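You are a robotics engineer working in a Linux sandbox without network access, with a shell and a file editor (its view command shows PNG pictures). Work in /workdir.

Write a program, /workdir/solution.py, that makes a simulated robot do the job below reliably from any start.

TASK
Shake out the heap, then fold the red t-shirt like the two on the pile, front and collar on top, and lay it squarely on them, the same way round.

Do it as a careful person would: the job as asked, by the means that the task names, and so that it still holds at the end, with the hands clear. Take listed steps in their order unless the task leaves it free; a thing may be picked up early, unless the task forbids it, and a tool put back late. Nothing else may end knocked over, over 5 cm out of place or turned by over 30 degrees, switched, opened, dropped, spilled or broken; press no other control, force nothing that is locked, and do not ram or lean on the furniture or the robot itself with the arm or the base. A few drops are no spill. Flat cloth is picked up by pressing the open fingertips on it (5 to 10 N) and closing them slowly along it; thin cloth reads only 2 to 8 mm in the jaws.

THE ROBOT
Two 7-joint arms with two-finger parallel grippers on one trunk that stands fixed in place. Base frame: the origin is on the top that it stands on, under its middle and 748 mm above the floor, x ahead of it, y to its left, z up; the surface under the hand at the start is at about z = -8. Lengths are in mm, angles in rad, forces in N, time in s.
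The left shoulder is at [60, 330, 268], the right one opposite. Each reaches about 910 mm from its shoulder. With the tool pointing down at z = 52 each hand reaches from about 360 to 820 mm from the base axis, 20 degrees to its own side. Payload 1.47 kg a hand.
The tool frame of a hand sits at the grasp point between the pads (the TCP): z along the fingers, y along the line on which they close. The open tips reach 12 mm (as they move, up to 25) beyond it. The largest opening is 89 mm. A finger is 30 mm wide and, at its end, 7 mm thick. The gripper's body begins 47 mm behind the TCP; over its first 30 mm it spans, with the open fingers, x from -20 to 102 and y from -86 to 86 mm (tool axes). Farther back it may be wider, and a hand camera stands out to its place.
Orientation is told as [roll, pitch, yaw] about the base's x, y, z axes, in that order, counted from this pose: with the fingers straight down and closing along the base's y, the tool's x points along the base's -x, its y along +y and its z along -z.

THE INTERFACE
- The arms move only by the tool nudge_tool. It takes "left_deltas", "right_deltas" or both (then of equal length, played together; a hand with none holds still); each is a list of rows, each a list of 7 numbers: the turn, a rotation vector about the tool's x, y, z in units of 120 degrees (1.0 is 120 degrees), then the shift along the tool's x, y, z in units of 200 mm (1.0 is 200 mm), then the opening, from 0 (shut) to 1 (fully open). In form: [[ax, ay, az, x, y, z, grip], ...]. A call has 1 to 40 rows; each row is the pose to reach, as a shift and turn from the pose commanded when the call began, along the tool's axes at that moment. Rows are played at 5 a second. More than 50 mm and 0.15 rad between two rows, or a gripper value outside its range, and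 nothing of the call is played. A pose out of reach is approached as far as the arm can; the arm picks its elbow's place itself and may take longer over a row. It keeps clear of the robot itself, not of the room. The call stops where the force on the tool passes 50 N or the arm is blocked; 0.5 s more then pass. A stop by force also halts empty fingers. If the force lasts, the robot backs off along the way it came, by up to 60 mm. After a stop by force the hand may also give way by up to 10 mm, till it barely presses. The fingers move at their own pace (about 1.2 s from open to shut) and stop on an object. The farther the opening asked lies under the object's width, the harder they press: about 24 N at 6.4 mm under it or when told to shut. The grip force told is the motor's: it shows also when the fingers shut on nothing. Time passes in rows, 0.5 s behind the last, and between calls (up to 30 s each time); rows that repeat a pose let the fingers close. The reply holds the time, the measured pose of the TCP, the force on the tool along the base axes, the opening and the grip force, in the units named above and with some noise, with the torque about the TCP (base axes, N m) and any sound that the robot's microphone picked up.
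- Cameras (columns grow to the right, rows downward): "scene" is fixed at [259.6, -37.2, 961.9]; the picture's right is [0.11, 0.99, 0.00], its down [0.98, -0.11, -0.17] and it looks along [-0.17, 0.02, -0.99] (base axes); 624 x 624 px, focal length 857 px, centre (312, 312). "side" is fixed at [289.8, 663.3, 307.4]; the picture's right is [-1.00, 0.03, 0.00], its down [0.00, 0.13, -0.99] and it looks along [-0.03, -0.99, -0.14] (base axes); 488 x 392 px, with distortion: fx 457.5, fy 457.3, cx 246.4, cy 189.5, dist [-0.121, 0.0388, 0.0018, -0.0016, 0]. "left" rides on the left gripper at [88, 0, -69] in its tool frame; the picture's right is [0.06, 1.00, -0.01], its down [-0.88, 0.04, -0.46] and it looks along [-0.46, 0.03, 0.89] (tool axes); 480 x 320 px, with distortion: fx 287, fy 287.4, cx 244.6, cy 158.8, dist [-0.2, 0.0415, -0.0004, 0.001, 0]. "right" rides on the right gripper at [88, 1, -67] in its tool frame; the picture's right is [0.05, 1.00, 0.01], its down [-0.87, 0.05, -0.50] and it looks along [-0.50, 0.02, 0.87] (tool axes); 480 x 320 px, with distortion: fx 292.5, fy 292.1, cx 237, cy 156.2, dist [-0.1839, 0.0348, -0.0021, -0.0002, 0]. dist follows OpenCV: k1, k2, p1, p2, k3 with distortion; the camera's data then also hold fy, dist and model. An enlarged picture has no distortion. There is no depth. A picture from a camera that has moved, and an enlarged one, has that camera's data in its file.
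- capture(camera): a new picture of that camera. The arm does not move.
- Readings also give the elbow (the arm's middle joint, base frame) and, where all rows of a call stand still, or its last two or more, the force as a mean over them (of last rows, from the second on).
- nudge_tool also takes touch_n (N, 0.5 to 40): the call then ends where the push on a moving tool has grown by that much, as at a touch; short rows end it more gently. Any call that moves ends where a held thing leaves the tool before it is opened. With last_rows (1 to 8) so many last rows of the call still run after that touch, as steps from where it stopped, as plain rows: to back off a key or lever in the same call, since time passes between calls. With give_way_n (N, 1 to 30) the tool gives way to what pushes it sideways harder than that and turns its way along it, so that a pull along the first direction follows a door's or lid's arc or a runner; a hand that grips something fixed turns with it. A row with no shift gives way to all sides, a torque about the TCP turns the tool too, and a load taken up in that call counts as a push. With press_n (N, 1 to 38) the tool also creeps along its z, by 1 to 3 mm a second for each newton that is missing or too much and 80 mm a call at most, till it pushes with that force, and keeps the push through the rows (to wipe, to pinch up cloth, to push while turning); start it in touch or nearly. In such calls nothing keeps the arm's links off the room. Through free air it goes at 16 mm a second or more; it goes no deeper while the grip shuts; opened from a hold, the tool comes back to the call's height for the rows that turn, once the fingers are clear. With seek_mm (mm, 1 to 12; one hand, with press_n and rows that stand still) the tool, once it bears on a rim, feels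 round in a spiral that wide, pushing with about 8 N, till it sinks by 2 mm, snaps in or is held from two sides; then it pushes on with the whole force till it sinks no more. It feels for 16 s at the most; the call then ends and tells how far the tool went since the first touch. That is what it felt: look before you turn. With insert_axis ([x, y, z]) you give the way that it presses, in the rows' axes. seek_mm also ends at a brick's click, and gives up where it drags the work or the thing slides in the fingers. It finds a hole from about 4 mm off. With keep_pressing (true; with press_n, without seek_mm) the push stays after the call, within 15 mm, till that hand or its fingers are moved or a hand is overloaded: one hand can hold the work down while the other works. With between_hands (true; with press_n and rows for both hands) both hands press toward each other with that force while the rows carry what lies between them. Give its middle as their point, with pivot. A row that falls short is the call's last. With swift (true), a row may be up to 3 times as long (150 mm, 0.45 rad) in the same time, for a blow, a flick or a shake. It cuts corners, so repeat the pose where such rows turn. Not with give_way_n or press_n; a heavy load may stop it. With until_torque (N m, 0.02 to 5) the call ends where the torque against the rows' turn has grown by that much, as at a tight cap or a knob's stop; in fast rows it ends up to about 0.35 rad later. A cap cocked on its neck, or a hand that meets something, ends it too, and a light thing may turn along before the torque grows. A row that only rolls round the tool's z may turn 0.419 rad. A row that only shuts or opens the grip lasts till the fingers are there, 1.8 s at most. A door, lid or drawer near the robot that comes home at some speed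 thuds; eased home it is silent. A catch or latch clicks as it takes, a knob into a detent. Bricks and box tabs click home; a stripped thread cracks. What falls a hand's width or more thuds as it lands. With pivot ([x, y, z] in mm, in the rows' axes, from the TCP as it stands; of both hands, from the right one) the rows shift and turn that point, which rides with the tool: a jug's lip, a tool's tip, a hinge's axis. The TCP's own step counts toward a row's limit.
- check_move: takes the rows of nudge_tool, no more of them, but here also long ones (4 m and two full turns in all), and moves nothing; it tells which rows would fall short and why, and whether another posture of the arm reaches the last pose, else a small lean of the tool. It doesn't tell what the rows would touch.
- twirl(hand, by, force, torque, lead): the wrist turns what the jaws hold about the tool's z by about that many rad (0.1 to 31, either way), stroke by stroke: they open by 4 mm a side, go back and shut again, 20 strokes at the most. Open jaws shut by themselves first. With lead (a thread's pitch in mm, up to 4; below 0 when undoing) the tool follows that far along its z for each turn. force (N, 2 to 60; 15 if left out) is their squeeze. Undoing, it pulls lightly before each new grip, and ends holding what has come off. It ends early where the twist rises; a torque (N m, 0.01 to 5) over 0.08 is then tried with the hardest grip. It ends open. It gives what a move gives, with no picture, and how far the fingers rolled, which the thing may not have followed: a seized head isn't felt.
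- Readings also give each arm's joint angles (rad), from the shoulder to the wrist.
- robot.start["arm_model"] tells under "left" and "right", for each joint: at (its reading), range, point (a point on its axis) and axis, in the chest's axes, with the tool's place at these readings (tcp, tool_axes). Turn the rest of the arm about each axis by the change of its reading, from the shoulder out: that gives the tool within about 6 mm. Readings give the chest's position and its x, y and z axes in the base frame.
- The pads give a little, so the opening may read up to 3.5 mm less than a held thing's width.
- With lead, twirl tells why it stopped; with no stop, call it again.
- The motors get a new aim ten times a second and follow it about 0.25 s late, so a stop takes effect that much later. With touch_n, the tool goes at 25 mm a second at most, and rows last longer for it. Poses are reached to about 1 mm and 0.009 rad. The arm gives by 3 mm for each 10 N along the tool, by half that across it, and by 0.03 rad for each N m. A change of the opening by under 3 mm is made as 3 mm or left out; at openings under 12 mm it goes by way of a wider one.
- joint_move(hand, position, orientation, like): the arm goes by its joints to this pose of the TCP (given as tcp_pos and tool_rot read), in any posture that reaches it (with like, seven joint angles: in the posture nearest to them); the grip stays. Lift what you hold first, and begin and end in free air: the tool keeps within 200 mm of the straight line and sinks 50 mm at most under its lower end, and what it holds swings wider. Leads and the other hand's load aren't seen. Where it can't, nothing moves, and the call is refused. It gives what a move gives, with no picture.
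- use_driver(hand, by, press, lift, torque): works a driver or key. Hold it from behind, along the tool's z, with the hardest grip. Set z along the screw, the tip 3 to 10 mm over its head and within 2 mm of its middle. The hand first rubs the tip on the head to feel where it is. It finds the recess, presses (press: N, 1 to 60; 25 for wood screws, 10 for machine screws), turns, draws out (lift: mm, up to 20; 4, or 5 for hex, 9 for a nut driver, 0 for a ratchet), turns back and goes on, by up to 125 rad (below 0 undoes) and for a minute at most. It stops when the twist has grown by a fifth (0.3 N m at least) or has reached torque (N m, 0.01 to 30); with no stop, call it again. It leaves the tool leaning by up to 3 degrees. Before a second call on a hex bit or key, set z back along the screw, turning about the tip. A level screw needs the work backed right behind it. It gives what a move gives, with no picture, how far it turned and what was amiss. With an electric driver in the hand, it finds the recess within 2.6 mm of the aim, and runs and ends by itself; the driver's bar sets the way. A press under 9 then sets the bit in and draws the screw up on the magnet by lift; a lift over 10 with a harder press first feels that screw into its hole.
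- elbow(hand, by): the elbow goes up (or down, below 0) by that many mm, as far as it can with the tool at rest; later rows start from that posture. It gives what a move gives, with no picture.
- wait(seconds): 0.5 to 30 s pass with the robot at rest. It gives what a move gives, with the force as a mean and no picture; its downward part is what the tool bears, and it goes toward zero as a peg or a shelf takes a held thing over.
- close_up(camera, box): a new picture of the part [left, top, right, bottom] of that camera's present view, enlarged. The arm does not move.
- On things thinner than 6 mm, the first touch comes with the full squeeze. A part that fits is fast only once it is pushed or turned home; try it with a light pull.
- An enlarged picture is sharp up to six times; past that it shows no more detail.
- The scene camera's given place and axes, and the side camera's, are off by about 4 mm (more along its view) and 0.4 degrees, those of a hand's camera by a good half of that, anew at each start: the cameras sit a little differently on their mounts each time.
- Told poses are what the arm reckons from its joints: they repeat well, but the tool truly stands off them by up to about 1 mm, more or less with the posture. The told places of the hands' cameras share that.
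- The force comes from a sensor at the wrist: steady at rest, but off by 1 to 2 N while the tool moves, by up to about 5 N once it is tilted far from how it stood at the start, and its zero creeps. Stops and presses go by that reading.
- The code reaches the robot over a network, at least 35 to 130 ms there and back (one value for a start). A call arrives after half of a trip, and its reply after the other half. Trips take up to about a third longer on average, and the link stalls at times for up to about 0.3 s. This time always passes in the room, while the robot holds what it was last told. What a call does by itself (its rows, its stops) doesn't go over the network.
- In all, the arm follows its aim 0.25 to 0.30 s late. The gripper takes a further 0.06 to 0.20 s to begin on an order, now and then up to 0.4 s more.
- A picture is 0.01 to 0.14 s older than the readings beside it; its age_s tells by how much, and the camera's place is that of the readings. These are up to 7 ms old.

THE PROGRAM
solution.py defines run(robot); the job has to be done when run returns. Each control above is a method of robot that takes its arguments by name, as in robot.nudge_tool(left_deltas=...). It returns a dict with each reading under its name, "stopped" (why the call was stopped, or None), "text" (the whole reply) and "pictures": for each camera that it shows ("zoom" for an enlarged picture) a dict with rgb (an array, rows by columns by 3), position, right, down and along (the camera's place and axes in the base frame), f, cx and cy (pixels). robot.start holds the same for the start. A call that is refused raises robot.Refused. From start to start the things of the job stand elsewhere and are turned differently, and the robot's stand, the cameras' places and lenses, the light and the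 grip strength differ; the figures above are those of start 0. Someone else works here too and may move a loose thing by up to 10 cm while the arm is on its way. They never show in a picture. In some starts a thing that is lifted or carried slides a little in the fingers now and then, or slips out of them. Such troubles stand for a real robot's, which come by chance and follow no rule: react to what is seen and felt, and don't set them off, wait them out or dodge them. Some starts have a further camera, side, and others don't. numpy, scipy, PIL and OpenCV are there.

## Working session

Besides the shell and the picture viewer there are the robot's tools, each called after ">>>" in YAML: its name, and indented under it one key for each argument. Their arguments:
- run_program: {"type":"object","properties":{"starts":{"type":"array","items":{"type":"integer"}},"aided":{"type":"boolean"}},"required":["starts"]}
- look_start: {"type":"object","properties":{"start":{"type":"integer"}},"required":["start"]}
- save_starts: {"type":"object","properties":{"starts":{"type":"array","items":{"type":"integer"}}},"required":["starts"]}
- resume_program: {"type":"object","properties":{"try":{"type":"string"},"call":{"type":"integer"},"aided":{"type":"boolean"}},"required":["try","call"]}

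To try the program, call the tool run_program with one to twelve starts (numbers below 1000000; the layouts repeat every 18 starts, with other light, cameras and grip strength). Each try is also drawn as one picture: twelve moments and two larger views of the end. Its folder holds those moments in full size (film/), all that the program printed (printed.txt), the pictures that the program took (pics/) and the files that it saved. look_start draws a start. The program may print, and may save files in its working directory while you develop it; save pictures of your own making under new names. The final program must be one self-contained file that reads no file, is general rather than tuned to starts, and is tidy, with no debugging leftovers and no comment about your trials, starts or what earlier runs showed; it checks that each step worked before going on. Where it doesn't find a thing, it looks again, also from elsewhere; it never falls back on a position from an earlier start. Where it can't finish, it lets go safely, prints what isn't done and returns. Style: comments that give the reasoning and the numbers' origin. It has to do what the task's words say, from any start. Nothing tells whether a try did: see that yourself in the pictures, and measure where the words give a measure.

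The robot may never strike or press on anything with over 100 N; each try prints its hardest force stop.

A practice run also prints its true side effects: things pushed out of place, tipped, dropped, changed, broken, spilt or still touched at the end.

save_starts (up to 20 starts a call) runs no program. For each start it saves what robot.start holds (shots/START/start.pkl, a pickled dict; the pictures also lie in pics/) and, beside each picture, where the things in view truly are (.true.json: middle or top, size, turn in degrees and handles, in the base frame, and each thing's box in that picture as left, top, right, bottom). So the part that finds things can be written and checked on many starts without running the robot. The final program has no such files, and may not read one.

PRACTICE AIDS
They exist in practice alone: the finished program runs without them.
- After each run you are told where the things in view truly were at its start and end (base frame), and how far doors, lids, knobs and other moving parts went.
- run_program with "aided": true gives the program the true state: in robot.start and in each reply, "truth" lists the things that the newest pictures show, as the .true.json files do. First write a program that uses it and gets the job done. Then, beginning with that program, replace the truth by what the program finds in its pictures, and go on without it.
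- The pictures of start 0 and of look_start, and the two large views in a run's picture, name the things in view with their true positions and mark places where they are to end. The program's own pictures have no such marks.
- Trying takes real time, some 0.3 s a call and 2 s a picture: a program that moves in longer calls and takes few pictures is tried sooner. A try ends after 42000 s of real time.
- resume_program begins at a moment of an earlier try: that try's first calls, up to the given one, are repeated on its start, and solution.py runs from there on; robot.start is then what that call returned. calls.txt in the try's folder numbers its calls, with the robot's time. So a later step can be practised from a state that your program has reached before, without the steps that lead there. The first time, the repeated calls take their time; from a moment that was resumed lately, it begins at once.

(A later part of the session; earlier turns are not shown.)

```bash
cd /workdir && cat src/c_arm.py
```

```text
# ---------------------------------------------------------------- the arms' geometry
# A pose is [x, y, z, yaw, lean_x, lean_y, opening]: x and y of the middle between the
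# fingertips, z of their lowest corner, a yaw that is never wrapped (so that a straight line
# between two poses turns the wrist the allowed way round), and the way the wrist leans.

def tip_reach(opening):
    """How far the tips stand beyond the TCP: they swing on 55 mm links, from 12 mm when open
    to 25 mm when nearly shut."""
    return np.sqrt(55.0 ** 2 - (35.5 - (FULL_OPEN - opening) / 2) ** 2) - 30.0


def tool_axes(pose):
    flat = np.reshape(pose, (-1, 7))
    zero = np.zeros(len(flat))
    turn = (Rotation.from_rotvec(np.stack([-flat[:, 5], flat[:, 4], zero], 1))
            * Rotation.from_rotvec(np.stack([zero, zero, flat[:, 3]], 1)))
    return (turn.as_matrix() * [-1, 1, -1]).reshape(np.shape(pose)[:-1] + (3, 3))


def tcp_offset(pose, axes):
    """From a pose's x, y, z to its TCP. A tip is 7 mm thick, and about 24 mm of the finger's
    30 mm width are left between its bevels."""
    opening = pose[..., 6]
    offset = -tip_reach(opening)[..., None] * axes[..., 2]
    offset[..., 2] += 12 * abs(axes[..., 2, 0]) + (opening / 2 + 7) * abs(axes[..., 2, 1])
    return offset


def shifted(pose, by=(0, 0), up=0.0, opening=None):
    pose = pose + [by[0], by[1], up, 0, 0, 0, 0]
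    if opening is not None:
        pose[6] = opening
    return pose


def turned(poses, about, angle):
    """The poses turned about an upright axis."""
    turn = heading(angle + np.array([0, PI / 2]))
    return np.column_stack([(poses[:, :2] - about) @ turn + about, poses[:, 2], poses[:, 3] + angle,
                            poses[:, 4:6] @ turn, poses[:, 6]])


def resting(hand, bearing):
    """A pose in the middle of all the joints' ranges, at that bearing from the shoulder. The
    fingers point a little inward, so that the camera does not stand out beyond the wrist."""
    return np.array([*(SHOULDER[hand][:2] + 245 * heading(bearing)), 390, PI + bearing, *(0.3 * heading(bearing)), FULL_OPEN])


PARKED = {hand: resting(hand, 0.75 * SIDE[hand]) for hand in HANDS}     # out of the other's view

# Links as in robot.start["arm_model"]: shoulder to elbow, elbow to wrist, the wrist's sideways
# step, and from there to the TCP. The elbow is set off, so that the axes of upper arm and
# forearm make these angles with their chords.
UPPER_ARM, FOREARM, WRIST_STEP, HAND_LENGTH = 297.7, 351.2, 76.0, 247.0
UPPER_SKEW, FOREARM_SKEW = 0.177, 0.222

# Balls that cover fingers, knuckles (2), camera, gripper (2), flange, wrist, forearm (3), elbow
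# and upper arm, with 10 mm or so to spare. Only the first nine can meet the robot's trunk.
BALL_RADII = np.array([24, 40, 40, 30, 52, 48, 52, 58, 58, 60, 64, 72, 72.0])
WRIST, OUTER_BALLS, ELBOW = 7, 9, 11
# The controller stops a hand the sooner, the nearer to the shoulder it would meet the other arm.
BERTHS = np.array([0, 0, 0, 0, 0, 4, 8, 8, 16, 16, 16, 26, 26])
PAIR_RADII = np.add.outer(BALL_RADII, BALL_RADII) + np.maximum.outer(BERTHS, BERTHS)
# x, y, z, radius of the space that the controller keeps a hand out of: round both arms' columns
# and shoulders, and round the mast between them, which leans backwards.
MAST_BALLS = np.array([[10, 0, 50, 62], [60, 0, 55, 35]] + [[-0.2 * z, 0, z, 37] for z in range(130, 900, 60)])
TRUNK_BALLS = {hand: np.array([[60, y, z, 97] for y in (330, -330) for z in (20, 80, 140, 200)]
                              + [[*SHOULDER[hand], 97], [*SHOULDER[OTHER[hand]], 121], *MAST_BALLS]) for hand in HANDS}


def trunk_gap(balls, trunk):
    gaps = (distances(balls, trunk[:, :3]) - trunk[:, 3]).min(-1)
    return (gaps - BALL_RADII[:gaps.shape[-1]]).min(-1)


def arm_balls(hand, elbow, forearm, wrist, tcp, x, y, z):
    return np.stack([tcp, tcp - 65 * z + 32 * y, tcp - 65 * z - 32 * y, tcp + 88 * x - 69 * z,
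                     tcp - 125 * z - 8 * x, tcp - 185 * z, tcp - HAND_LENGTH * z, wrist, wrist - 90 * forearm,
                     wrist - 180 * forearm, wrist - 270 * forearm, elbow, (elbow + SHOULDER[hand]) / 2], -2)


def raised_elbow(shoulder, wrist):
    """Where the elbow is at its highest, and its hinge's axis."""
    stretch, line = norm(wrist - shoulder)[..., None], unit(wrist - shoulder)
    hinge = unit(np.cross([0, 0, 1], line))
    along = np.clip((stretch ** 2 + UPPER_ARM ** 2 - FOREARM ** 2) / (2 * stretch), -UPPER_ARM, UPPER_ARM)
    return shoulder + along * line + np.sqrt(UPPER_ARM ** 2 - along ** 2) * np.cross(line, hinge), hinge


def arm_shape(hand, poses):
    """The arm's balls and joint angles with the elbow up, and a cost for nearing its limits."""
    axes = tool_axes(poses)
    x, y, z = axes[..., 0], axes[..., 1], axes[..., 2]
    tcp = poses[..., :3] + tcp_offset(poses, axes)
    flange = tcp - HAND_LENGTH * z
    shoulder = SHOULDER[hand]
    step = unit((flange - shoulder) * [1, 1, 0]) + [0, 0, 1]
    for _ in range(3):      # the wrist's step lies in the plane of forearm and tool
        step = unit(step - dot(step, z)[..., None] * z)
        wrist = flange - WRIST_STEP * step
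        elbow, hinge = raised_elbow(shoulder, wrist)
        chord = unit(wrist - elbow)
        forearm = np.cos(FOREARM_SKEW) * chord + np.sin(FOREARM_SKEW) * np.cross(hinge, chord)
        step = forearm + 0.2 * step
    step, stretch, outward = unit(flange - wrist), norm(wrist - shoulder), np.cross(hinge, [0, 0, 1])
    nominal = poses[..., 3] - angle_of(flange - shoulder) - PI
    roll = nominal + wrap(np.arctan2(dot(y, step), dot(x, step)) - nominal)
    upper, fore = (np.arctan2(dot(v, outward), v[..., 2]) for v in (elbow - shoulder, forearm))
    bend = np.cross(step, z)
    twist = np.arctan2(dot(np.cross(hinge, bend), forearm), dot(hinge, bend))
    mirror = -SIDE[hand]
    joints = np.stack([mirror * angle_of(outward), upper - UPPER_SKEW, 0 * upper, fore - upper + UPPER_SKEW,
                       mirror * twist, np.arctan2(dot(forearm, step), dot(forearm, z)), -mirror * roll], -1)
    balls = arm_balls(hand, elbow, forearm, wrist, tcp, x, y, z)
    cost = (limit(stretch - 636, 40)                        # the arm is straight at 649
            + limit(170 - stretch, 90)                      # and folded up tight at 145
            + limit(100 - dot(wrist - shoulder, outward), 140)      # the shoulder's singular pose
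            + limit(abs(roll) - 2.95, 0.5)                  # the last joint ends at 3.05
            + limit(abs(twist) - 1.9, 0.8)
            + limit(5 - trunk_gap(balls[..., :OUTER_BALLS, :], TRUNK_BALLS[hand]), 35))
    return balls, joints, cost


def arms_gap(a, b):
    """The clearance between each of one arm's shapes and each of the other's."""
    return (distances(a, b) - PAIR_RADII[:, None]).min(1).min(2)


class Choices:
    """The best few of the poses among which one hand may choose at one moment."""

    def __init__(self, hand, poses, cost, room, spare=0.0):
        balls, _, strain = arm_shape(hand, poses)
        cost = cost + strain + room.cost(balls, spare)
        best = np.argsort(cost)[:26]
        self.poses, self.balls, self.cost = poses[best], balls[best], cost[best]
        self.room, self.spare = room, spare

    def beside(self, right):
        """The cost of each pairing of these, the left hand's, with the right hand's. Hands that
        have passed each other leave the elbows no leeway, however they lean."""
        return (self.cost[:, None] + right.cost + limit(self.spare - arms_gap(self.balls, right.balls), 35)
                + excess(right.poses[:, 1] - self.poses[:, [1]] - 10, 9))


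# Leans as (sideways, along the jaw): where the fingertips press on the cloth both have to touch,
# so there the hand may only lean sideways.
PRESSING_LEANS = np.outer(np.linspace(-0.45, 0.45, 7), [1, 0])
FREE_LEANS = np.array([lean for lean in itertools.product(np.linspace(-1.05, 1.05, 15), np.linspace(-1, 1, 9))
                       if np.hypot(*lean) < 1.2])


class Station:
    """A place that the fingertips pass. `jaw` is the direction in which they close, give or
    take half a turn. Where they let go, the hand should lean by `lean`."""

    def __init__(self, xy, z, jaw, opening=0.0, lean=None, pressing=False, tilt=0.0):
        self.pose = np.array([xy[0], xy[1], z, jaw - PI / 2, 0, 0, opening], float)
        leans = PRESSING_LEANS + (0, tilt) if pressing else FREE_LEANS
        self.leans = leans @ heading(np.array([jaw - PI / 2, jaw]))
        self.cost = ((leans / (0.3 if pressing else 0.8)) ** 2).sum(1)
        if lean is not None:
            self.cost += ((leans[:, 1] - lean @ heading(jaw)) / 0.4) ** 2

    def choices(self, hand, turn, room):
        poses = np.tile(self.pose, (len(self.leans), 1))
        poses[:, 3] += turn
        poses[:, 4:6] = self.leans
        return Choices(hand, poses, self.cost, room)


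class Nudge(Station):
    """Where two fingertips, side by side, bear against an edge that faces `out`. The hand leans
    away from it, so that they get under whatever overhangs."""

    def __init__(self, xy, z, out):
        super().__init__(xy, z, angle_of(left_of(out)), 56)       # they fit between a collar's peaks
        leans = np.array(list(itertools.product(np.linspace(0.8, -0.1, 7), (0, 0.08, -0.08))))
        self.leans, self.cost = leans @ [out, left_of(out)], excess(abs(leans - (0.8, 0)), (0.25, 0.05)).sum(1)


def change_cost(hand, old, new):
    """From each of some Choices to each of the next. Leaning along the jaw only bends held cloth,
    but a change of the sideways lean wrings it. Halfway, the wrist must not meet the shoulder, nor
    push the elbow into a wall."""
    before, after = (dot(choices.poses[:, 4:6], heading(choices.poses[:, 3])) for choices in (old, new))
    change = distances(old.poses[:, 4:6], new.poses[:, 4:6])
    halfway = (old.balls[:, None, WRIST] + new.balls[:, WRIST]) / 2
    away, elbow = halfway - SHOULDER[hand], raised_elbow(SHOULDER[hand], halfway)[0]
    return (1.5 * change ** 2 + excess(change - 0.8, 0.1) + 7 * abs(before[:, None] - after) + excess(165 - norm(away), 2)
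            + excess(100 - norm(away[..., :2]), 2) + excess(BALL_RADII[ELBOW] - new.room.off_back(elbow), 1))


def smoothest(left, right):
    """The cheapest way through two hands' lists of Choices, changes of lean counted in."""
    total, trail, last = 0.0, [], None
    for pair in zip(left, right):
        if last:
            a, b = map(change_cost, HANDS, last, pair)
            first = total[:, None, :] + a[:, :, None]
            second = first.min(0)[:, :, None] + b
            trail.append((first.argmin(0), second.argmin(1)))
            total = second.min(1)
        total, last = total + pair[0].beside(pair[1]), pair
    picks = [np.unravel_index(total.argmin(), total.shape)]
    for from_left, from_right in reversed(trail):
        i, j = picks[0]
        picks.insert(0, (from_left[i, from_right[i, j]], from_right[i, j]))
    plan = {hand: np.array([choices.poses[pick[k]] for choices, pick in zip(track, picks)])
            for k, (hand, track) in enumerate(zip(HANDS, (left, right)))}
    # The arms may also meet between two Stations.
    between = [arm_shape(hand, np.linspace(poses, np.vstack([poses[1:], poses[-1:]]), 4)[1:3].reshape(-1, 1, 7))[0]
               for hand, poses in plan.items()]
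    return total.min() + excess(-min(arms_gap(*pair).min() for pair in zip(*between)), 0.6), plan


AWKWARD, UNSAFE = 120, 450      # costs of a plan that goes up to some limits, and beyond them
EXTRA_STEP = 150                # and of having to handle the shirt once more


def plan_tracks(tracks, room, begun=None):
    """Share two lists of Stations out between the hands. For each way of doing so, and each way
    round that the jaws can face, find the leans that keep the arms in range and clear. Hands that
    have `begun`, at these poses, have only one way left. Yields (cost, {hand: poses}), best first."""
    ways = {}
    for (index, track), hand in itertools.product(enumerate(tracks), HANDS):
        middle = np.mean([s.pose[3] - angle_of(s.pose[:3] - SHOULDER[hand]) - PI for s in track])
        first = wrap(middle, PI) - middle
        turns = [first, first - PI * np.sign(first + middle)]
        if begun:
            change = begun[hand] - track[0].pose
            turns = [change[3]] if norm(change[:2]) < 1 else []
        ways[index, hand] = [[s.choices(hand, turn, room) for s in track] for turn in turns]
    # What the hands cost singly is a lower bound, so most pairings never need working out.
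    queue = [(sum(c.cost[0] for c in left + right), (left, right)) for index in (0, 1)
             for left in ways[index, "left"] for right in ways[1 - index, "right"]]
    while queue:
        cost, way = queue.pop(np.argmin([cost for cost, _ in queue]))
        if isinstance(way, dict):
            yield cost, way
        else:
            queue.append(smoothest(*way))


def single_handed(stations, room):
    """The cost of these Stations to the hand that is better placed for them, that hand, and its
    poses at those that it reaches with ease."""
    ways = [(hand, [station.choices(hand, turn * PI, room) for station in stations]) for hand in HANDS for turn in range(-1, 4)]
    hand, way = min(ways, key=lambda way: sum(min(choices.cost[0], 100) for choices in way[1]))
    easy = [choices for choices in way if choices.cost[0] < 50]
    return sum(choices.cost[0] for choices in easy) + UNSAFE * (len(way) - len(easy)), hand, [choices.poses[0] for choices in easy]


def stand_off(poses, room, up):
    """Poses above these, in air free enough for the joints to take their own way from there."""
    offsets = [np.zeros(2)] + [size * heading(k * PI / 4) for size in (40, 80) for k in range(8)]
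    left, right = (Choices(hand, np.array([shifted(poses[hand], by, up) for by in offsets]),
                           norm(np.array(offsets)) / 200, room, spare=50) for hand in HANDS)
    table = left.beside(right)
    i, j = np.unravel_index(table.argmin(), table.shape)
    return {"left": left.poses[i], "right": right.poses[j]}


# ---------------------------------------------------------------- moving

class Arms:
    """Moves the hands through poses. Rows count from the pose last commanded, so that pose is
    kept here and drawn towards the readings whenever the hand bears no load."""

    def __init__(self, robot, room):
        self.robot, self.room = robot, room
        self.reading = robot.start
        self.pose = {h: self.measured(h, robot.start[h + "_gripper_width"]) for h in HANDS}
        self.trail = []         # the pairs of poses passed since the last pinch

    def measured(self, hand, opening):
        tcp = np.array(self.reading[hand + "_tcp_pos"], float)
        turn = Rotation.from_euler("xyz", self.reading[hand + "_tool_rot"])
        up = turn.apply([0, 0, 1])
        lean = up[:2] / np.sinc(np.arccos(min(1.0, up[2])) / PI)
        yaw = angle_of((Rotation.from_rotvec([lean[1], -lean[0], 0]) * turn).apply([1, 0, 0]))
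        # The last joint reads 0 with the camera facing away from the shoulder.
        near = (angle_of(tcp + HAND_LENGTH * up - SHOULDER[hand]) + PI
                + SIDE[hand] * self.reading[hand + "_joint angles"][6])
        pose = np.array([0, 0, 0, near + wrap(yaw - near), lean[0], lean[1], min(opening, FULL_OPEN)])
        pose[:3] = tcp - tcp_offset(pose, tool_axes(pose))
        return pose

    def width(self, hand):
        return self.reading[hand + "_gripper_width"]

    def force(self, hand):
        return np.array(self.reading[hand + "_force"], float)

    def rows(self, paths):
        rows = {}
        for hand, path in paths.items():
            poses = np.array([self.pose[hand], *path])
            axes = tool_axes(poses)
            tcp = poses[:, :3] + tcp_offset(poses, axes)
            turns = Rotation.from_matrix(axes[0].T @ axes[1:]).as_rotvec() / np.radians(120)
            grips = np.clip(poses[1:, 6:] / FULL_OPEN, 0, 1)
            rows[hand + "_deltas"] = np.hstack([turns, (tcp[1:] - tcp[0]) @ axes[0] / 200, grips]).tolist()
        return rows

    def can(self, paths):
        try:
            return "would fall short" not in self.robot.check_move(**self.rows(paths))["text"]
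        except self.robot.Refused:
            return False

    def play(self, paths, **options):
        """One call, a row for each pose. Tells whether the hands got to the last one."""
        self.reading = self.robot.nudge_tool(**self.rows(paths), **options)
        arrived = not self.reading["stopped"]
        for hand, path in paths.items():
            seen = self.measured(hand, path[-1][6])
            error = seen - path[-1]
            error[3] = wrap(error[3])
            if "press_n" in options:
                self.pose[hand] = shifted(seen, up=-0.3 * options["press_n"])    # it gives 0.3 mm/N
            elif self.reading["stopped"] or norm(error[:3]) > 8 or norm(error[3:6]) > 0.07:
                self.pose[hand] = seen
                arrived = False
            else:
                self.pose[hand] = seen - error * (0.7 if norm(self.force(hand)) < 2 else 1.0)
        return arrived

    def move(self, paths, stride=45.0):
        """Go through the poses on straight lines, `stride` mm to a row (one figure, or one for
        each leg). A row that falls short ends its call, so the rest is then tried again."""
        legs = len(next(iter(paths.values())))
        rows, at = {hand: [] for hand in paths}, {hand: self.pose[hand] for hand in paths}
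        for leg, pace in enumerate(np.broadcast_to(stride, legs)):
            change = {hand: paths[hand][leg] - at[hand] for hand in paths}
            count = int(np.ceil(max(max(1, norm(c[:3]) / pace, np.hypot(c[3], norm(c[4:6])) / 0.12)
                                    for c in change.values())))
            for hand in paths:
                rows[hand] += [at[hand] + change[hand] * k / count for k in range(1, count + 1)]
                at[hand] = paths[hand][leg]
        misses = 0
        while rows[hand]:
            count, lagging = self.safe_rows({h: rows[h][:40] for h in paths})
            part = {h: rows[h][:count] for h in paths}
            trouble = None
            if not self.play(part, swift=misses > 0):
                off = sum(norm((np.array(part[h]) - self.pose[h]) * [1, 1, 1, 200, 200, 200, 0]) for h in paths)
                count, misses = off.argmin() + 1, misses + 1
                trouble = self.trouble() or (Setback("an arm fell short") if off.min() > 45 or misses > 8 else None)
                lagging = max(paths, key=lambda h: norm(self.reading[h + "_elbow"] - arm_shape(h, self.pose[h])[0][ELBOW]))
            self.trail += [{**self.pose, **{h: part[h][k] for h in paths}} for k in range(count - bool(trouble))]
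            if trouble:
                raise trouble
            if lagging:
                with contextlib.suppress(self.robot.Refused):
                    self.reading = self.robot.elbow(hand=lagging, by=150)
            rows = {h: rows[h][count:] for h in paths}

    def trouble(self):
        """What stopped the last call. Cloth that was only pressed on also counts as held, so its
        leaving open fingers is no trouble."""
        reason = self.reading["stopped"]
        if reason and "left the tool" in reason:
            return Missed(reason) if min(pose[6] for pose in self.pose.values()) == 0 else None
        return reason and Setback(reason)

    def safe_rows(self, paths):
        """The controller moves the joints as little as it can, so an elbow lags behind and sinks
        to one side. Gives how many rows can run before that brings it near a wall, the mast or
        the other arm, and whose elbow has then to be raised."""
        joints = {hand: np.array(self.reading[hand + "_joint angles"]) for hand in HANDS}
        for count, poses in enumerate(zip(*paths.values()), 1):
            for hand, pose in zip(paths, poses):
                joints[hand] = self.step_joints(hand, joints[hand], pose)
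            real = {hand: self.balls(hand, joints[hand][None]) for hand in HANDS}
            ideal = {**real, **{hand: arm_shape(hand, pose[None])[0] for hand, pose in zip(paths, poses)}}
            lags = {hand: norm(real[hand] - ideal[hand]).max() for hand in HANDS}
            if count > 1 and max(lags.values()) > 30 and self.hazard(**real) > self.hazard(**ideal) + 5:
                return count, max(lags, key=lags.get)
        return count, None

    def hazard(self, left, right, spare=0.0):
        both = np.concatenate([left, right])
        gap = min(arms_gap(left, right).min(), trunk_gap(both, MAST_BALLS).min())
        return self.room.cost(both, spare).max() + limit(-gap, 35)

    def clear_poses(self, paths):
        """Through how many of their poses the arms keep clear of the room and of each other."""
        shapes = [arm_shape(hand, np.array(paths[hand]))[0] for hand in HANDS]
        return np.cumprod([self.hazard(left[None], right[None]) < UNSAFE for left, right in zip(*shapes)]).sum()

    def step_joints(self, hand, joints, pose):
        goal = tool_axes(pose)
        for _ in range(2):
            (points,), (axes,) = self.links(hand, joints[None])
            jacobian = np.hstack([np.cross(axes[:7], points[7] - points[:7]) / 1000, axes[:7]]).T
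            error = np.r_[(pose[:3] + tcp_offset(pose, goal) - points[7]) / 1000,
                          Rotation.from_matrix(goal @ axes[7:]).as_rotvec()]
            joints = joints + np.linalg.pinv(jacobian, 0.002) @ error
        return joints

    def open_wide(self):
        """Open fingers hide the least from a hand's camera."""
        if min(pose[6] for pose in self.pose.values()) < FULL_OPEN - 3:
            self.move({hand: [shifted(pose, opening=FULL_OPEN)] for hand, pose in self.pose.items()})

    def links(self, hand, postures):
        """For each posture, points on the joints' axes and the TCP; those axes and the tool's."""
        model = self.robot.start["arm_model"][hand]
        angles = postures - model["at"]
        points = np.tile(np.array([*model["point"], model["tcp"]]) + [0, 0, SHOULDER[hand][2]], (len(angles), 1, 1))
        axes = np.tile(np.array([*model["axis"], *model["tool_axes"]], float), (len(angles), 1, 1))
        for k in range(7):
            turn = Rotation.from_rotvec(-axes[:, k] * angles[:, [k]]).as_matrix()
            points[:, k + 1:] = (points[:, k + 1:] - points[:, [k]]) @ turn + points[:, [k]]
            axes[:, k + 1:] = axes[:, k + 1:] @ turn
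        return points, axes

    def balls(self, hand, postures):
        points, axes = self.links(hand, postures)
        return arm_balls(hand, points[:, 3], -SIDE[hand] * axes[:, 4], points[:, 5], points[:, 7],
                         axes[:, 7], axes[:, 8], axes[:, 9])

    def routes(self, hand, pose):
        """(cost, poses) by which the joints can get there, best first. Their way bulges, so a
        stretched or folded arm may have to take a middling posture before it swings round."""
        now, other = (np.array(self.reading[h + "_joint angles"]) for h in (hand, OTHER[hand]))
        obstacle = self.balls(OTHER[hand], other[None])
        bearings = np.clip(-SIDE[hand] * np.array([now[0] + now[2], arm_shape(hand, pose)[1][0], 0]), -1, 1)
        vias = [shifted(resting(hand, bearing), opening=pose[6]) for bearing in bearings]
        routes = []
        for poses in [[pose], [*vias[:2], pose]] + [[via, pose] for via in vias]:
            joints = [now] + [arm_shape(hand, p)[1] for p in poses]
            balls = self.balls(hand, np.concatenate([np.linspace(a, b, 12) for a, b in zip(joints, joints[1:])]))
            routes.append((self.hazard(balls, obstacle, spare=25) + 3 * len(poses), poses))
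        return sorted(routes, key=lambda item: item[0])

    def swing(self, hand, pose):
        """One move by the joints. Tells whether the controller found a way."""
        axes, joints = tool_axes(pose), arm_shape(hand, pose)[1]
        if abs(joints - self.reading[hand + "_joint angles"]).max() < 0.02:
            return True
        try:
            self.reading = self.robot.joint_move(
                hand=hand, position=(pose[:3] + tcp_offset(pose, axes)).tolist(), like=joints.tolist(),
                orientation=Rotation.from_matrix(axes * [-1, 1, -1]).as_euler("xyz").tolist())
        except self.robot.Refused:
            return False
        self.pose[hand] = self.measured(hand, pose[6])
        if self.reading["stopped"]:
            raise Setback(self.reading["stopped"])
        return True

    def swing_round(self, hand, pose):
        routes = self.routes(hand, pose)
        say('   route', hand, [round(c) for c, _ in routes])  #D
        return any(all(self.swing(hand, via) for via in poses) for cost, poses in routes if cost < routes[0][0] + AWKWARD)

    def reach(self, goals):
        """Go through free air by the joints, which also puts the elbows up, as the plans expect.
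        The hand with the clearer way goes first."""
        goals = {hand: shifted(pose, opening=self.pose[hand][6]) for hand, pose in goals.items()}
        while goals:
            order = sorted(goals, key=lambda hand: self.routes(hand, goals[hand])[0][0])
            arrived = next((hand for hand in order if self.swing_round(hand, goals[hand])), None)
            if arrived:
                del goals[arrived]
            else:
                self.move({order[0]: [goals.pop(order[0])]})
```

```bash
cd /workdir && cat src/d_plan.py
```

```text
# ---------------------------------------------------------------- planning the handling
# Limp cloth stays flat only between two hands, so every step is a pair of Grips and a pair of
# tracks: pinch, carry, let go.

class Grip:
    """A pinch across an edge: one fingertip lands `gap` outside it, the other `bite` inside.
    The outer one does the travelling, so the cloth farther in stays where it is."""

    def __init__(self, edge, out, bite, gap):
        self.out, self.jaw, self.opening = out, angle_of(out), bite + gap
        self.middle = edge + out * (gap - bite) / 2
        self.held = edge - out * (bite - 3)

    def press(self, z, tilt=0.0):
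        return Station(self.middle, z, self.jaw, self.opening, pressing=True, tilt=tilt)


def edge_grip(outline, inside, out, bite, gap=8.0):
    """The Grip on the edge that lies along `out` from a place, be that edge ragged or aslant."""
    reach = outline.reach(inside + np.outer([-10, 0, 10], left_of(out)), out)
    spread = min(reach.max() - reach[1], 12)
    return Grip(inside + (reach[1] + spread) * out, out, bite + spread, gap)


def end_grips(body, overs, bite, gap=8.0):
    return [edge_grip(body.outline, body.at(60.0, over), -body.up, bite, gap) for over in overs]


def hem_grips(body):
    return end_grips(body, np.array([1, -1]) * (body.width / 2 - 17), 24)


Tip = collections.namedtuple("Tip", "place out bluntness")      # a square corner's bluntness is 0.25


def find_tips(outline, room):
    """The Tips of an outline, but for those on the pile: a pinch would take the yellow shirt along."""
    hull = cv2.convexHull(outline.edge.astype(np.float32))
    cloth = outline.grid.place(np.argwhere(outline.mask))
    tips = []
    for tip in cv2.approxPolyDP(hull, 4, True)[:, 0].astype(float):
        near = cloth[norm(cloth - tip) < 35]
        if room.off_pile(near.mean(0)) > 20:
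            tips.append(Tip(tip, unit(tip - near.mean(0)), max(len(near) * outline.grid.cell ** 2 / (PI * 35 ** 2), 0.25)))
    return tips


def tip_pairs(tips, body, ends, width, chance):
    """Pairs of tips, most promising first: the aim is a hold by both sleeves, which squares the
    whole shirt. If its `body` is made out, they are the tips that stand out at its top. In a heap,
    sharp tips far apart are likely to be corners. Once it has hung from two `ends` (the newer one
    first), the tip that hung lowest is sure to be one; with one of those ends it should span the
    hem, or the sleeves, which are 1.5 times as wide. Some `chance` keeps this from going in circles."""
    def merit(a, b):
        if body:
            return dot(a - b, body.across) + 0.5 * dot(a + b, body.up) + chance.uniform(0, 15)
        if ends is None:
            return norm(a - b)
        depth = abs(dot(a - ends[0], left_of(unit(ends[1] - ends[0]))))
        misfit = abs(norm(a - b) - np.array([0.95, 1.42]) * width).min()      # a pinched end stays rumpled
        return 2 * depth - (np.maximum(norm(ends - b), 50) + (0, 20)).min() - min(misfit, 80) + chance.uniform(0, 30)

    pairs = (itertools.combinations if ends is None and not body else itertools.permutations)(tips, 2)
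    return sorted(((a, b) for a, b in pairs if norm(a.place - b.place) > 150),
                  key=lambda pair: 200 * sum(tip.bluntness for tip in pair) - merit(*(tip.place for tip in pair)))


def tip_grips(pair, bite):
    """Ways (handicap, Grips) to pinch two tips. Aslant, a hand can lean away from the trunk."""
    return [(15 * abs(np.array(slants)).sum(), [Grip(tip, heading(angle_of(out) + slant), bite, 0)
                                                for (tip, out, _), slant in zip(pair, slants)])
            for slants in itertools.product((0, 0.5, -0.5), repeat=2)]


TAUT, SINKING, HALF_DOWN, LETTING_GO = -9, -7, -5, -3       # Stations of a track, counted from its end


def letting_go(xy, z, jaw, way, lean, sweep, rise):
    """The pinched edge stands up between the fingers. They open while moving on along `way`, so
    that the trailing one tips it over. Meanwhile they `rise` only enough to clear cloth ahead."""
    opening = 42
    return [Station(xy, z, jaw, 0, lean * way), Station(xy + sweep * way, z + rise, jaw, opening, lean * way),
            Station(xy + 1.25 * sweep * way, z + 55, jaw, opening, lean * way)]


def turning(places, heights, jaw, turn):
    """Stations on which two held points, given at its start and end, make a level turn as one."""
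    start, end = np.array(places)
    half = (start[0] - start[1]) / 2
    shares = np.linspace(0, 1, 2 + int(max(abs(turn) / 0.7, norm(end - start).max() / 220)))
    return [[Station((1 - k) * start.mean(0) + k * end.mean(0) + side * norm(half) * heading(angle_of(half) + k * turn),
                     np.interp(k, [0, 1], heights), jaw[index] + k * turn) for k in shares]
            for index, side in enumerate((1, -1))]


def fold_track(grip, target, way, z, thickness, rise, sweep=40.0, pull=0.0):
    """Turn an edge over, if need be after pulling the whole shirt the other way. The arc is 3/4
    as high as a half circle, which leaves the flap slack, so that it does not drag the rest; the
    hand tips over with it."""
    start, travel, jaw = grip.held - pull * way, target - grip.held, grip.jaw + wrap(angle_of(-way) - grip.jaw)
    pulling = [Station(place, z + 14, grip.jaw) for place in (grip.held, start)] if pull else []
    arc = [Station(start + travel * (1 - np.cos(a)) / 2, z + thickness * a / PI + 0.375 * norm(travel) * np.sin(a),
                   np.interp(a, [0, 0.6 * PI], [grip.jaw, jaw]), lean=0.5 * way * a / PI)
           for a in np.linspace(0, PI, 6)[1:-1]]
    return [grip.press(z), *pulling, *arc, *letting_go(start + travel, z + thickness, jaw, way, 0.5, sweep, rise)]


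def strip_widths(room):
    """At the hem and at the shoulders. The flaps open by some 2 mm each while the packet hangs,
    so the strip is folded that much narrower than the pile; its hem end, which will lie
    underneath and spread, more so."""
    return room.pile.width - np.array([13.0, 5.0])


def near_side(up):
    return -1 if left_of(up)[0] > 0 else 1


def first_crease(body, side, room):
    """How far off the body's axis it is to lie, at the hem and at the shoulders, for hem and
    collar to be in the strip's middle. The light, open shirt follows the hands by 3 mm."""
    return strip_widths(room) / 2 + 3 + [0, 0.85 * side * collar_middle(body)]


def second_crease(body, side, room):
    along = np.linspace(0.08, 0.85, 24) * body.length
    level, slope, _ = fit_line(along, body.outline.reach(body.at(along), -side * body.across))
    return strip_widths(room) - level - slope * along[[0, -1]]


def side_folds(body, side, crease, room, pull=0.0):
    """Ways to fold one side in, sleeve and all. A hand that takes its corner aslant can lean
    another way, and so reach farther, but it twists the flap."""
    out = side * body.across
    shoulder = np.clip(body.top(side * (body.width / 2 + 19)) - 14, 0.76 * body.length, 0.86 * body.length)
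    lowers = [(handicap, edge_grip(body.outline, body.corners[side] + 20 * (body.up - out),
                                   heading(slant) @ [out, -body.up], 24 / heading(slant).max()))
              for slant, handicap in ((0, 0), (0.7, 22), (1.2, 110))]
    uppers = [(0, edge_grip(body.outline, body.at(shoulder), out, 32)),
              (40, edge_grip(body.outline, body.at(shoulder - 22), out, 32)),
              (90, edge_grip(body.outline, body.at(shoulder - 15, side * (body.width / 2 - 12)), unit(out + body.up), 32))]
    ways = []
    for pair in itertools.product(lowers, uppers):
        handicaps, grips = zip(*pair)
        # The hand at the shoulder has to clear the other sleeve.
        tracks = [fold_track(g, g.held - 2 * (dot(g.held - body.hem, out) - line - 1) * out, -out, room.level, 11, rise, pull=pull)
                  for g, line, rise in zip(grips, crease, (7, 16))]
        ways.append((sum(handicaps), (grips, tracks)))
    return ways


def hem_folds(body, room):
    """Ways to fold the strip in half, hem to collar. The turn of this pack takes up 12 mm. The
    collar's half is left 11 mm short, since the pinch that lifts the packet rolls the fold on."""
    reach = 2 * (body.length - room.pile.length + 11) - 12
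    grips = end_grips(body, np.array([1, -1]) * (body.width / 2 - 25), 28)
    targets = [g.held + body.up * (reach - 2 * dot(g.held - body.hem, body.up)) for g in grips]
    return [(40 - sweep, (grips, [fold_track(*pair, body.up, room.level + 2, 18, 14, sweep) for pair in zip(grips, targets)]))
            for sweep in (40, 22)]


def laying(held, jaws, span, hang, tail, way, turn, room, doubt=0.0):
    """Tracks that take a hanging shirt from two places and lay it down along `way`, its lowest
    part at `tail`. The hands sink as fast as they advance, so that the cloth is neither dragged
    nor slack. It is expected to `hang` so far, or up to `doubt` farther."""
    half = np.outer([1, -1], heading(angle_of(held[0] - held[1]) + turn)) * span / 2
    z, top = room.level, room.pile_top + hang + doubt
    tracks = turning([held, tail - (25 + 0.4 * doubt) * way + half], [top + 25, top], jaws, turn)
    for jaw, track, end in zip(np.add(jaws, turn), tracks, tail + half):
        track += [Station(end + along * way, z + up, jaw)
                  for along, up in ((10, hang), (45, hang - 25), (hang / 2 + 15, hang / 2), (hang - 15, 24))]
        track += letting_go(end + (hang + 3) * way, z + 6, jaw, way, 0.0, 36, 2)
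    return tracks


def lay_tracks(grips, span, hang, tail, way, turn, room, doubt=0.0, pinch_at=None):
    """Lift the shirt clear by two Grips, turn it over the middle of its new place, draw the
    hands `span` apart there, and lay it down."""
    held, jaws = np.array([g.held for g in grips]), np.array([g.jaw for g in grips])
    half = np.outer([0.5, -0.5], heading(angle_of(held[0] - held[1]) + turn))
    middle = tail + way * hang / 2
    # Rise over the cloth, not over its edge, lest it be swept across the bench.
    inward = -np.mean([g.out for g in grips], 0) * hang / 2
    aloft = held + ((inward + middle - held.mean(0)) / 2 if pinch_at is None else inward)
    low, top = room.level if pinch_at is None else pinch_at, room.pile_top + hang + doubt + 25
    turns = turning([aloft, middle + half * norm(held[0] - held[1])], [top, top], jaws, turn)
    lays = laying(middle + half * span, jaws + turn, span, hang, tail, way, 0.0, room, doubt)
    return [[grip.press(low), Station(grip.held + 0.25 * inward, low + 0.3 * hang, grip.jaw), *turned, lay[0], *lay[SINKING - 1:]]
            for grip, turned, lay in zip(grips, turns, lays)]


Stacking = collections.namedtuple("Stacking", "room overs cut shift sweep")


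def stacking_tracks(stacking, jaw):
    """Lay the packet, which hangs from its fold with the collar down, on the pile from the
    collar's end. Where there is no room for that, the start is cut short or the whole is
    shifted. Some 30 mm of the packet's length are up between the fingers."""
    room, overs, cut, shift, sweep = stacking
    pile, z = room.pile, room.pile_top
    hang, end = pile.length - 10, 38 + shift
    path = [(hang - 12, hang + 32), (hang - 34, hang - 4), (hang - 78, hang - 36), (0.35 * hang, 0.45 * hang), (16, 33)]
    tracks = []
    for over in overs:
        tracks.append([Station(pile.at(end + min(along, hang - 12 - cut * (1 + 0.15 * k)), over), z + up, jaw)
                       for k, (along, up) in enumerate(path)]
                      + letting_go(pile.at(end, over), z + 13, jaw, -pile.up, 0.5, sweep, 16))
    return tracks


def best_cost(tracks, room, begun=None):
    return next(plan_tracks(tracks, room, begun))[0]


def cheapest(options, *costs, usual=0.0, seconds=4.0):
    """Of (handicap, option) pairs, the (total, option) with the least handicap plus costs. Costs
    are worked out one by one, always for the option that leads. With each that is still unknown
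    taken to be `usual`, a good option is followed up before all others have been begun. After
    `seconds` of computing that guess soars, so the search ends even if all options are bad."""
    totals, done = np.array([handicap for handicap, _ in options], float), np.zeros(len(options), int)
    begun = time.thread_time()
    while True:
        guess = usual + ((time.thread_time() - begun) / seconds) ** 8
        k = (totals + guess * (len(costs) - done)).argmin()
        if done[k] == len(costs):
            return totals[k], options[k][1]
        totals[k] += costs[done[k]](options[k][1])
        done[k] += 1


def easiest(ways, room, stations=None):
    """The (cost, (grips, tracks)) of the best way to do a step, judged by its first `stations`."""
    return cheapest(ways, lambda way: best_cost([track[:stations] for track in way[1]], room))


def stackings(room):
    """Ways (handicap, Stacking) to lay a packet on the pile, the best first."""
    wide = room.pile.width / 2 - 28
    return [((a + b) / 3 + excess(cut, 7) + abs(shift) + (40 - sweep) / 3, Stacking(room, (wide - a, b - wide), cut, shift, sweep))
            for a, b, cut, shift, sweep in itertools.product((0, 18), (0, 18), (0, 14, 28), (0, 8, -8), (40, 30, 20))]


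def stacking_cost(stacking):
    return best_cost(stacking_tracks(stacking, angle_of(stacking.room.pile.up)), stacking.room)


def carry(packet, stacking):
    """Lift the face-down packet by its fold and lay it down the other way, which turns it over.
    Gives the cost, the Grips and the tracks."""
    room = stacking.room
    overs = np.array(stacking.overs) - (2, -2)     # so that the fold is drawn taut
    grips = end_grips(packet, -overs, 31, 12)
    held, jaw = np.array([g.held for g in grips]), grips[0].jaw
    turn = wrap(angle_of(room.pile.up) - jaw)
    ends = stacking_tracks(stacking, jaw + turn)
    start, z = [track[0].pose[:2] for track in ends], ends[0][0].pose[2]
    hang = room.pile.length - 10
    middles = turning([held + 0.55 * hang * packet.up, start], [z, z], [jaw, jaw], turn)
    # The hands tilt, so that the outer fingertip is on the bench while the inner one is on the packet.
    tracks = [[g.press(room.level, 0.25), Station(g.held + 0.12 * hang * packet.up, room.level + 0.3 * hang, jaw),
               *middle[:-1], *end] for g, middle, end in zip(grips, middles, ends)]
    return best_cost(tracks, room), grips, tracks


# Half outlines, in lengths and half widths, and the mm that each point wants to keep from other
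# things: 25 for fingertips, less where cloth only lies.
SHIRT_SHAPE = np.array([[0, 0.3, 25], [0, 1, 25], [0.2, 1, 10], [0.4, 1, 10], [0.62, 1, 10], [0.68, 1.33, -10],
                        [0.83, 1.18, 20], [0.9, 0.9, 10], [0.95, 0.56, 15], [1, 0.3, 15], [1, 0, 15]])
OBLONG = np.array([[0, 0, 25], [0, 1, 25], [0.5, 1, 25], [1, 1, 25], [1, 0, 25]])


def figure(shape, hem, up, width, length):
    both = np.vstack([shape, shape[::-1] * [1, -1, 1]])[:, :2] * [length, width / 2]
    return np.asarray(hem)[..., None, :] + both @ np.array([up, left_of(up)])


def crowding(shape, hem, up, width, length, room):
    """What it costs to lay a figure there. Cloth clings to cloth and snags on loose things, so
    these and the pile count the most."""
    rim = figure(shape, hem, up, width, length)
    inside = (rim[..., ::2, :] + rim.mean(-2, keepdims=True)) / 2
    fine = np.linspace(rim, np.roll(rim, 1, -2), 4, endpoint=False)
    nearest, on_feet = (off(fine).min((0, -1)) for off in (room.off_things, off_feet))
    return (excess(np.r_[shape[:, 2], shape[::-1, 2]] - room.margin(rim), 7).sum(-1) + excess(25 - nearest, 1.4) + excess(-8 - on_feet, 2)
            + excess(25 - room.margin(inside), 7).sum(-1) + excess(35 - room.off_pile(rim), 3.5).sum(-1))


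def off_centre(places):
    """How far places lie from where both arms work best: 1 at the rim of that oval."""
    return norm((places - (360, 0)) / (70, 200))


def free_places(shape, width, length, room, handicap):
    """Ways (handicap, (hem, up)) to lay a figure on the bench. Of places within 25 mm of each
    other only the best is kept."""
    middles = Grid((380, 0), (160, 340), 10.0).places().reshape(-1, 2)
    options = []
    for up in heading(np.radians(np.arange(0, 360, 10))):
        hems = middles - up * length / 2
        costs = crowding(shape, hems, up, width, length, room) + off_centre(middles) ** 2 + handicap(up)
        for _ in range(20):
            best = costs.argmin()
            options.append((costs[best], (hems[best], up)))
            costs[norm(hems - hems[best]) < 25] = np.inf
    return options


def plan_shifting(body, turns, margin, *costs):
    """The cheapest (cost, (by, turn)) of moving folded cloth over the bench, within a `margin`."""
    shifts, options = Grid((0, 0), 300, 20.0).places().reshape(-1, 2), []
    for turn in turns:
        handicaps = norm(shifts) / 3 + 40 * abs(turn)
        for k in (0.25, 0.5, 0.75, 1):
            up = heading(angle_of(body.up) + k * turn)
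            rims = figure(OBLONG, body.outline.middle + k * shifts - up * body.length / 2, up, body.width, body.length)
            handicaps = handicaps + excess(20 * k - margin(rims), 4).sum(-1)
        options += [(cost, (by, turn)) for cost, by in zip(handicaps, shifts) if cost < UNSAFE or not by.any()]
    return cheapest(options, *costs, usual=15, seconds=20)


def sliding(packet, by, turn, room):
    """The Stations on which two pressed fingertips shift and turn the packet, which is some 18 mm
    thick. They bear ahead of its middle, since it is too limp to be pushed."""
    return [Station(packet.outline.middle + k * by + 45 * heading(angle_of(by) + (k - 0.5) * turn), room.level + 28,
                    angle_of(by) + PI / 2 + (k - 0.5) * turn, 85, pressing=True) for k in (0, 0.5, 1)]


def plan_sliding(packet, stacking):
    """The (cost, (by, turn)) that brings the packet to where it can be carried from."""
    room = stacking.room
    return plan_shifting(packet, np.linspace(-1.2, 1.2, 9), room.margin,
                         lambda way: single_handed(sliding(packet, *way, room), room)[0],
                         lambda way: carry(packet.moved(*way), stacking)[0])


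def pushing(pile, by, room):
    """The Nudges that push the pile by its lowest shirt, in line with its middle, and back off.
    The other shirts ride on that one."""
    way = unit(by)
    out = min((pile.up, -pile.up, pile.across, -pile.across), key=lambda side: dot(side, way))
    edge = pile.outline.middle - pile.outline.reach(pile.outline.middle, -way) * way + 2 * out
    return [Nudge(edge + share * by + off * out, room.level + 3 + up, out) for share, off, up in (
        (0, 35, 20), (0, 35, 0), (0, 0, 0), (0.33, 0, 0), (0.67, 0, 0), (1, 0, 0), (1, 35, 0), (1, 45, 80))]


def plan_fetching(room, packet_middle=(-999, 0)):
    """Where the pile has to be for both hands to work on it with ease, which is mostly where it
    lies. Gives the shift to there and the Stacking."""
    def margin(places):         # the packet is under 300 mm across
        return np.minimum(room.grid.read(room.margins, places, -99), norm(places - packet_middle) - 150)

    def push_cost(pile, by):        # pushed aslant, it would turn
        nudges, slant = pushing(pile, by, room), abs(wrap(angle_of(by) - angle_of(pile.up), PI / 2))
        return (single_handed(nudges, room.with_pile(None))[0] + excess(slant - 0.2, 0.03)
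                + excess(50 - off_feet(np.array([nudge.pose[:2] for nudge in nudges])).min(), 0.5))

    def moved(by):
        return stackings(room.with_pile(room.pile.moved(by)))

    cost, stacking = cheapest(stackings(room), stacking_cost, seconds=8)
    say('stacking', cost, stacking[1:])  #D
    if cost > AWKWARD / 2:
        # Cramped hands would crease the packet, so their cost counts thrice.
        least, (by, _) = plan_shifting(room.pile, [0.0], margin, lambda way: push_cost(room.pile, way[0]),
                                       lambda way: 3 * stacking_cost(moved(way[0])[0][1]),
                                       lambda way: push_cost(room.pile.moved(way[0]), -way[0]))
        say('fetching', least, by)  #D
        if least < min(3 * cost, UNSAFE):
            return by, cheapest(moved(by), stacking_cost)[1]
    if cost > UNSAFE:
        raise Impossible("the pile cannot be reached with both hands")
    return np.zeros(2), stacking


def pulled(hem, up, pull):
    return hem + pull * near_side(up) * left_of(up), up


def with_pulls(handicap, place, width, length, room):
    """Options (handicap, (hem, up, pull)). The hands cannot work as near to a wall as the shirt
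    can lie, but can pull it off by the side that is folded first."""
    return [(handicap + (pull and 25 + pull / 2 + 0.4 * crowding(SHIRT_SHAPE, *pulled(*place, pull), width, length, room)),
             (*place, pull)) for pull in (0, 30, 55, 80)]


def folding_costs(width, length, stacking, room, stations=None, body=None):
    """For each step of folding and stacking, a function that tells what it costs the arms if
    the shirt lies at (hem, up) and is pulled so far. Unless its body is seen, it is sketched."""
    def sketch(hem, up, shape, wide, long):
        end = hem + (length - long) * up
        if body and shape is SHIRT_SHAPE:
            return body.moved(hem - body.hem)
        grid = Grid(hem + up * length / 2, 250, 3.0, up)
        cells = (figure(shape, end, up, wide, long) - grid.origin) @ grid.axes.T / grid.cell
        mask = cv2.fillPoly(np.zeros(grid.shape, np.uint8), [cells[:, ::-1].round().astype(np.int32)], 1)
        return Body(Outline(grid, mask > 0), end, up, wide)

    def sides(hem, up, which, pull):
        return side_folds(sketch(hem, up, SHIRT_SHAPE, width, length), which * near_side(up), strip / 2, room, pull)

    def cost(ways):
        return easiest(ways, room, stations)[0]

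    def carrying(place):        # a packet that lies badly can be slid, but must leave room for the pile
        packet = sketch(*pulled(*place), OBLONG, strip[1], length / 2)
        return min(carry(packet, stacking)[0], EXTRA_STEP) + excess(30 - stacking.room.off_pile(packet.outline.edge).min(), 3)

    strip = strip_widths(room)
    return [lambda place: cost(sides(*pulled(*place), -1, 0)),
            lambda place: cost(hem_folds(sketch(*pulled(*place), OBLONG, strip[1], length), room)),
            lambda place: cost(sides(*place[:2], 1, place[2])), carrying]


def opening_hang(span, width, length):
    """The wider a shirt is held, the less far it hangs: 2/3 of its length by its sleeves' ends."""
    return length * min(0.66 * 1.3 * width / span, 0.94)


def plan_opening(held, pointing, span, width, length, room, tracks, begun=None):
    """The (cost, tracks) that lay out a shirt which is held by two tips. These are mostly the
    sleeves' ends, so they should point against the pile's collar: the last lay turns the shirt
    over. Else it is laid the way the tips are `pointing`, so that they do not fold back."""
    def laid(place):
        turn = wrap(angle_of(left_of(place[1])) - angle_of(held[0] - held[1]), PI)
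        return tracks(span, hang, *place, turn, room, doubt=30)

    hang = opening_hang(span, width, length)
    ahead = unit(left_of(held[0] - held[1]))
    ahead *= np.sign(dot(ahead, pointing))
    wide = max(span / width, 1.0) + 0.05
    shape = np.array([[0.1, 0.3, 25], [0.1, 1, 35], [0.4, 1, 20], [0.7, 1.1, 10], [1.08, wide, 25], [1.08, 0.7, 10], [1.08, 0.25, 10]])
    options = free_places(shape, width, hang, room,
                          lambda up: 20 + 20 * dot(up, room.pile.up) + 20 * up[1] ** 2 + 25 * (dot(up, ahead) < 0))
    cost, place = cheapest(options, lambda place: best_cost(laid(place), room, begun), usual=8)
    say('opening', cost, place, norm(held[0] - held[1]))  #D
    return cost, laid(place)


def plan_unstacking(packet, room):
    """Grips and tracks that take the packet off the pile again. These level, narrow pinches in
    its thick end do not get down to the yellow shirt."""
    z = room.pile_top + 8
    ways = [(inset + abs(a - b) / 2, end_grips(packet, (packet.width / 2 - a, b - packet.width / 2), inset + 28, 2 - inset))
            for inset in (0, 25, 50) for a, b in ((22, 22), (22, 44), (44, 22))]
    grips = cheapest(ways, lambda pair: best_cost([[grip.press(z)] for grip in pair], room))[1]
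    hang = packet.length - dot(grips[0].held - packet.hem, packet.up)

    def tracks(place):
        turn = wrap(angle_of(place[1]) - grips[0].jaw, PI)
        return lay_tracks(grips, norm(grips[0].held - grips[1].held), hang, *place, turn, room, 2 * (packet.length - hang), z)

    places = free_places(OBLONG, 1.6 * packet.width, 1.3 * packet.length, room, lambda up: 0)
    return grips, tracks(cheapest(places, lambda place: best_cost([track[3:] for track in tracks(place)], room), usual=20)[1])


def plan_spreading(grips, flip, width, length, stacking, room, spoilt=()):
    """The (cost, tracks) of laying a shirt, held by its hem, where it can best be folded, and
    rather not along a way in which it has landed `spoilt`. If the arms cannot turn it that far at
    once, it is turned as far as they can."""
    def handicap(up):
        return 8 + 8 * dot(up, room.pile.up) + 10 * up[1] ** 2 + 50 * sum(norm(up - way) < 0.1 for way in spoilt)

    def tracks(hem, up):
        turn = wrap(angle_of(up if flip else -up) - grips[0].jaw)
        span = norm(grips[0].held - grips[1].held) + 10         # taut, so that the hem does not sag
        return lay_tracks(grips, span, length - 20, hem + (length + 5) * up, -up, turn, room)

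    def too_far(place):
        return dot(place[1] if flip else -place[1], grips[0].out) < -0.35      # 110 degrees cross the arms

    def moving(place):
        return 0 if too_far(place) else best_cost(tracks(*place[:2]), room)

    def landed(cost, turn):         # it lands up to 4 degrees askew and 8 mm off
        return lambda place: min(cost((place[0] + 8 * room.ahead, heading(angle_of(place[1]) + turn), place[2])) / 2, UNSAFE)

    spots = free_places(SHIRT_SHAPE, width, length, room, handicap)
    places = [option for cost, spot in spots for option in with_pulls(cost + EXTRA_STEP * too_far(spot), spot, width, length, room)]
    pinching, (*folding, _) = (folding_costs(width, length, stacking, room, stations) for stations in (1, None))
    cost, place = cheapest(places, *pinching, lambda place: min(moving(place), EXTRA_STEP),
                           *(landed(step, turn) for step in folding for turn in (0.07, -0.07)), usual=8, seconds=50)
    say('goal', cost, place)  #D
    if too_far(place) or moving(place) > EXTRA_STEP:
        nearer = [(own + 100 * norm(spot[1] - place[1]), spot) for own, spot in spots if not too_far(spot)]
        cost, place = cost - EXTRA_STEP, cheapest(nearer, moving, usual=8, seconds=10)[1]
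        say('spreading', flip, cost, place)  #D
    return cost, tracks(*place[:2])
```

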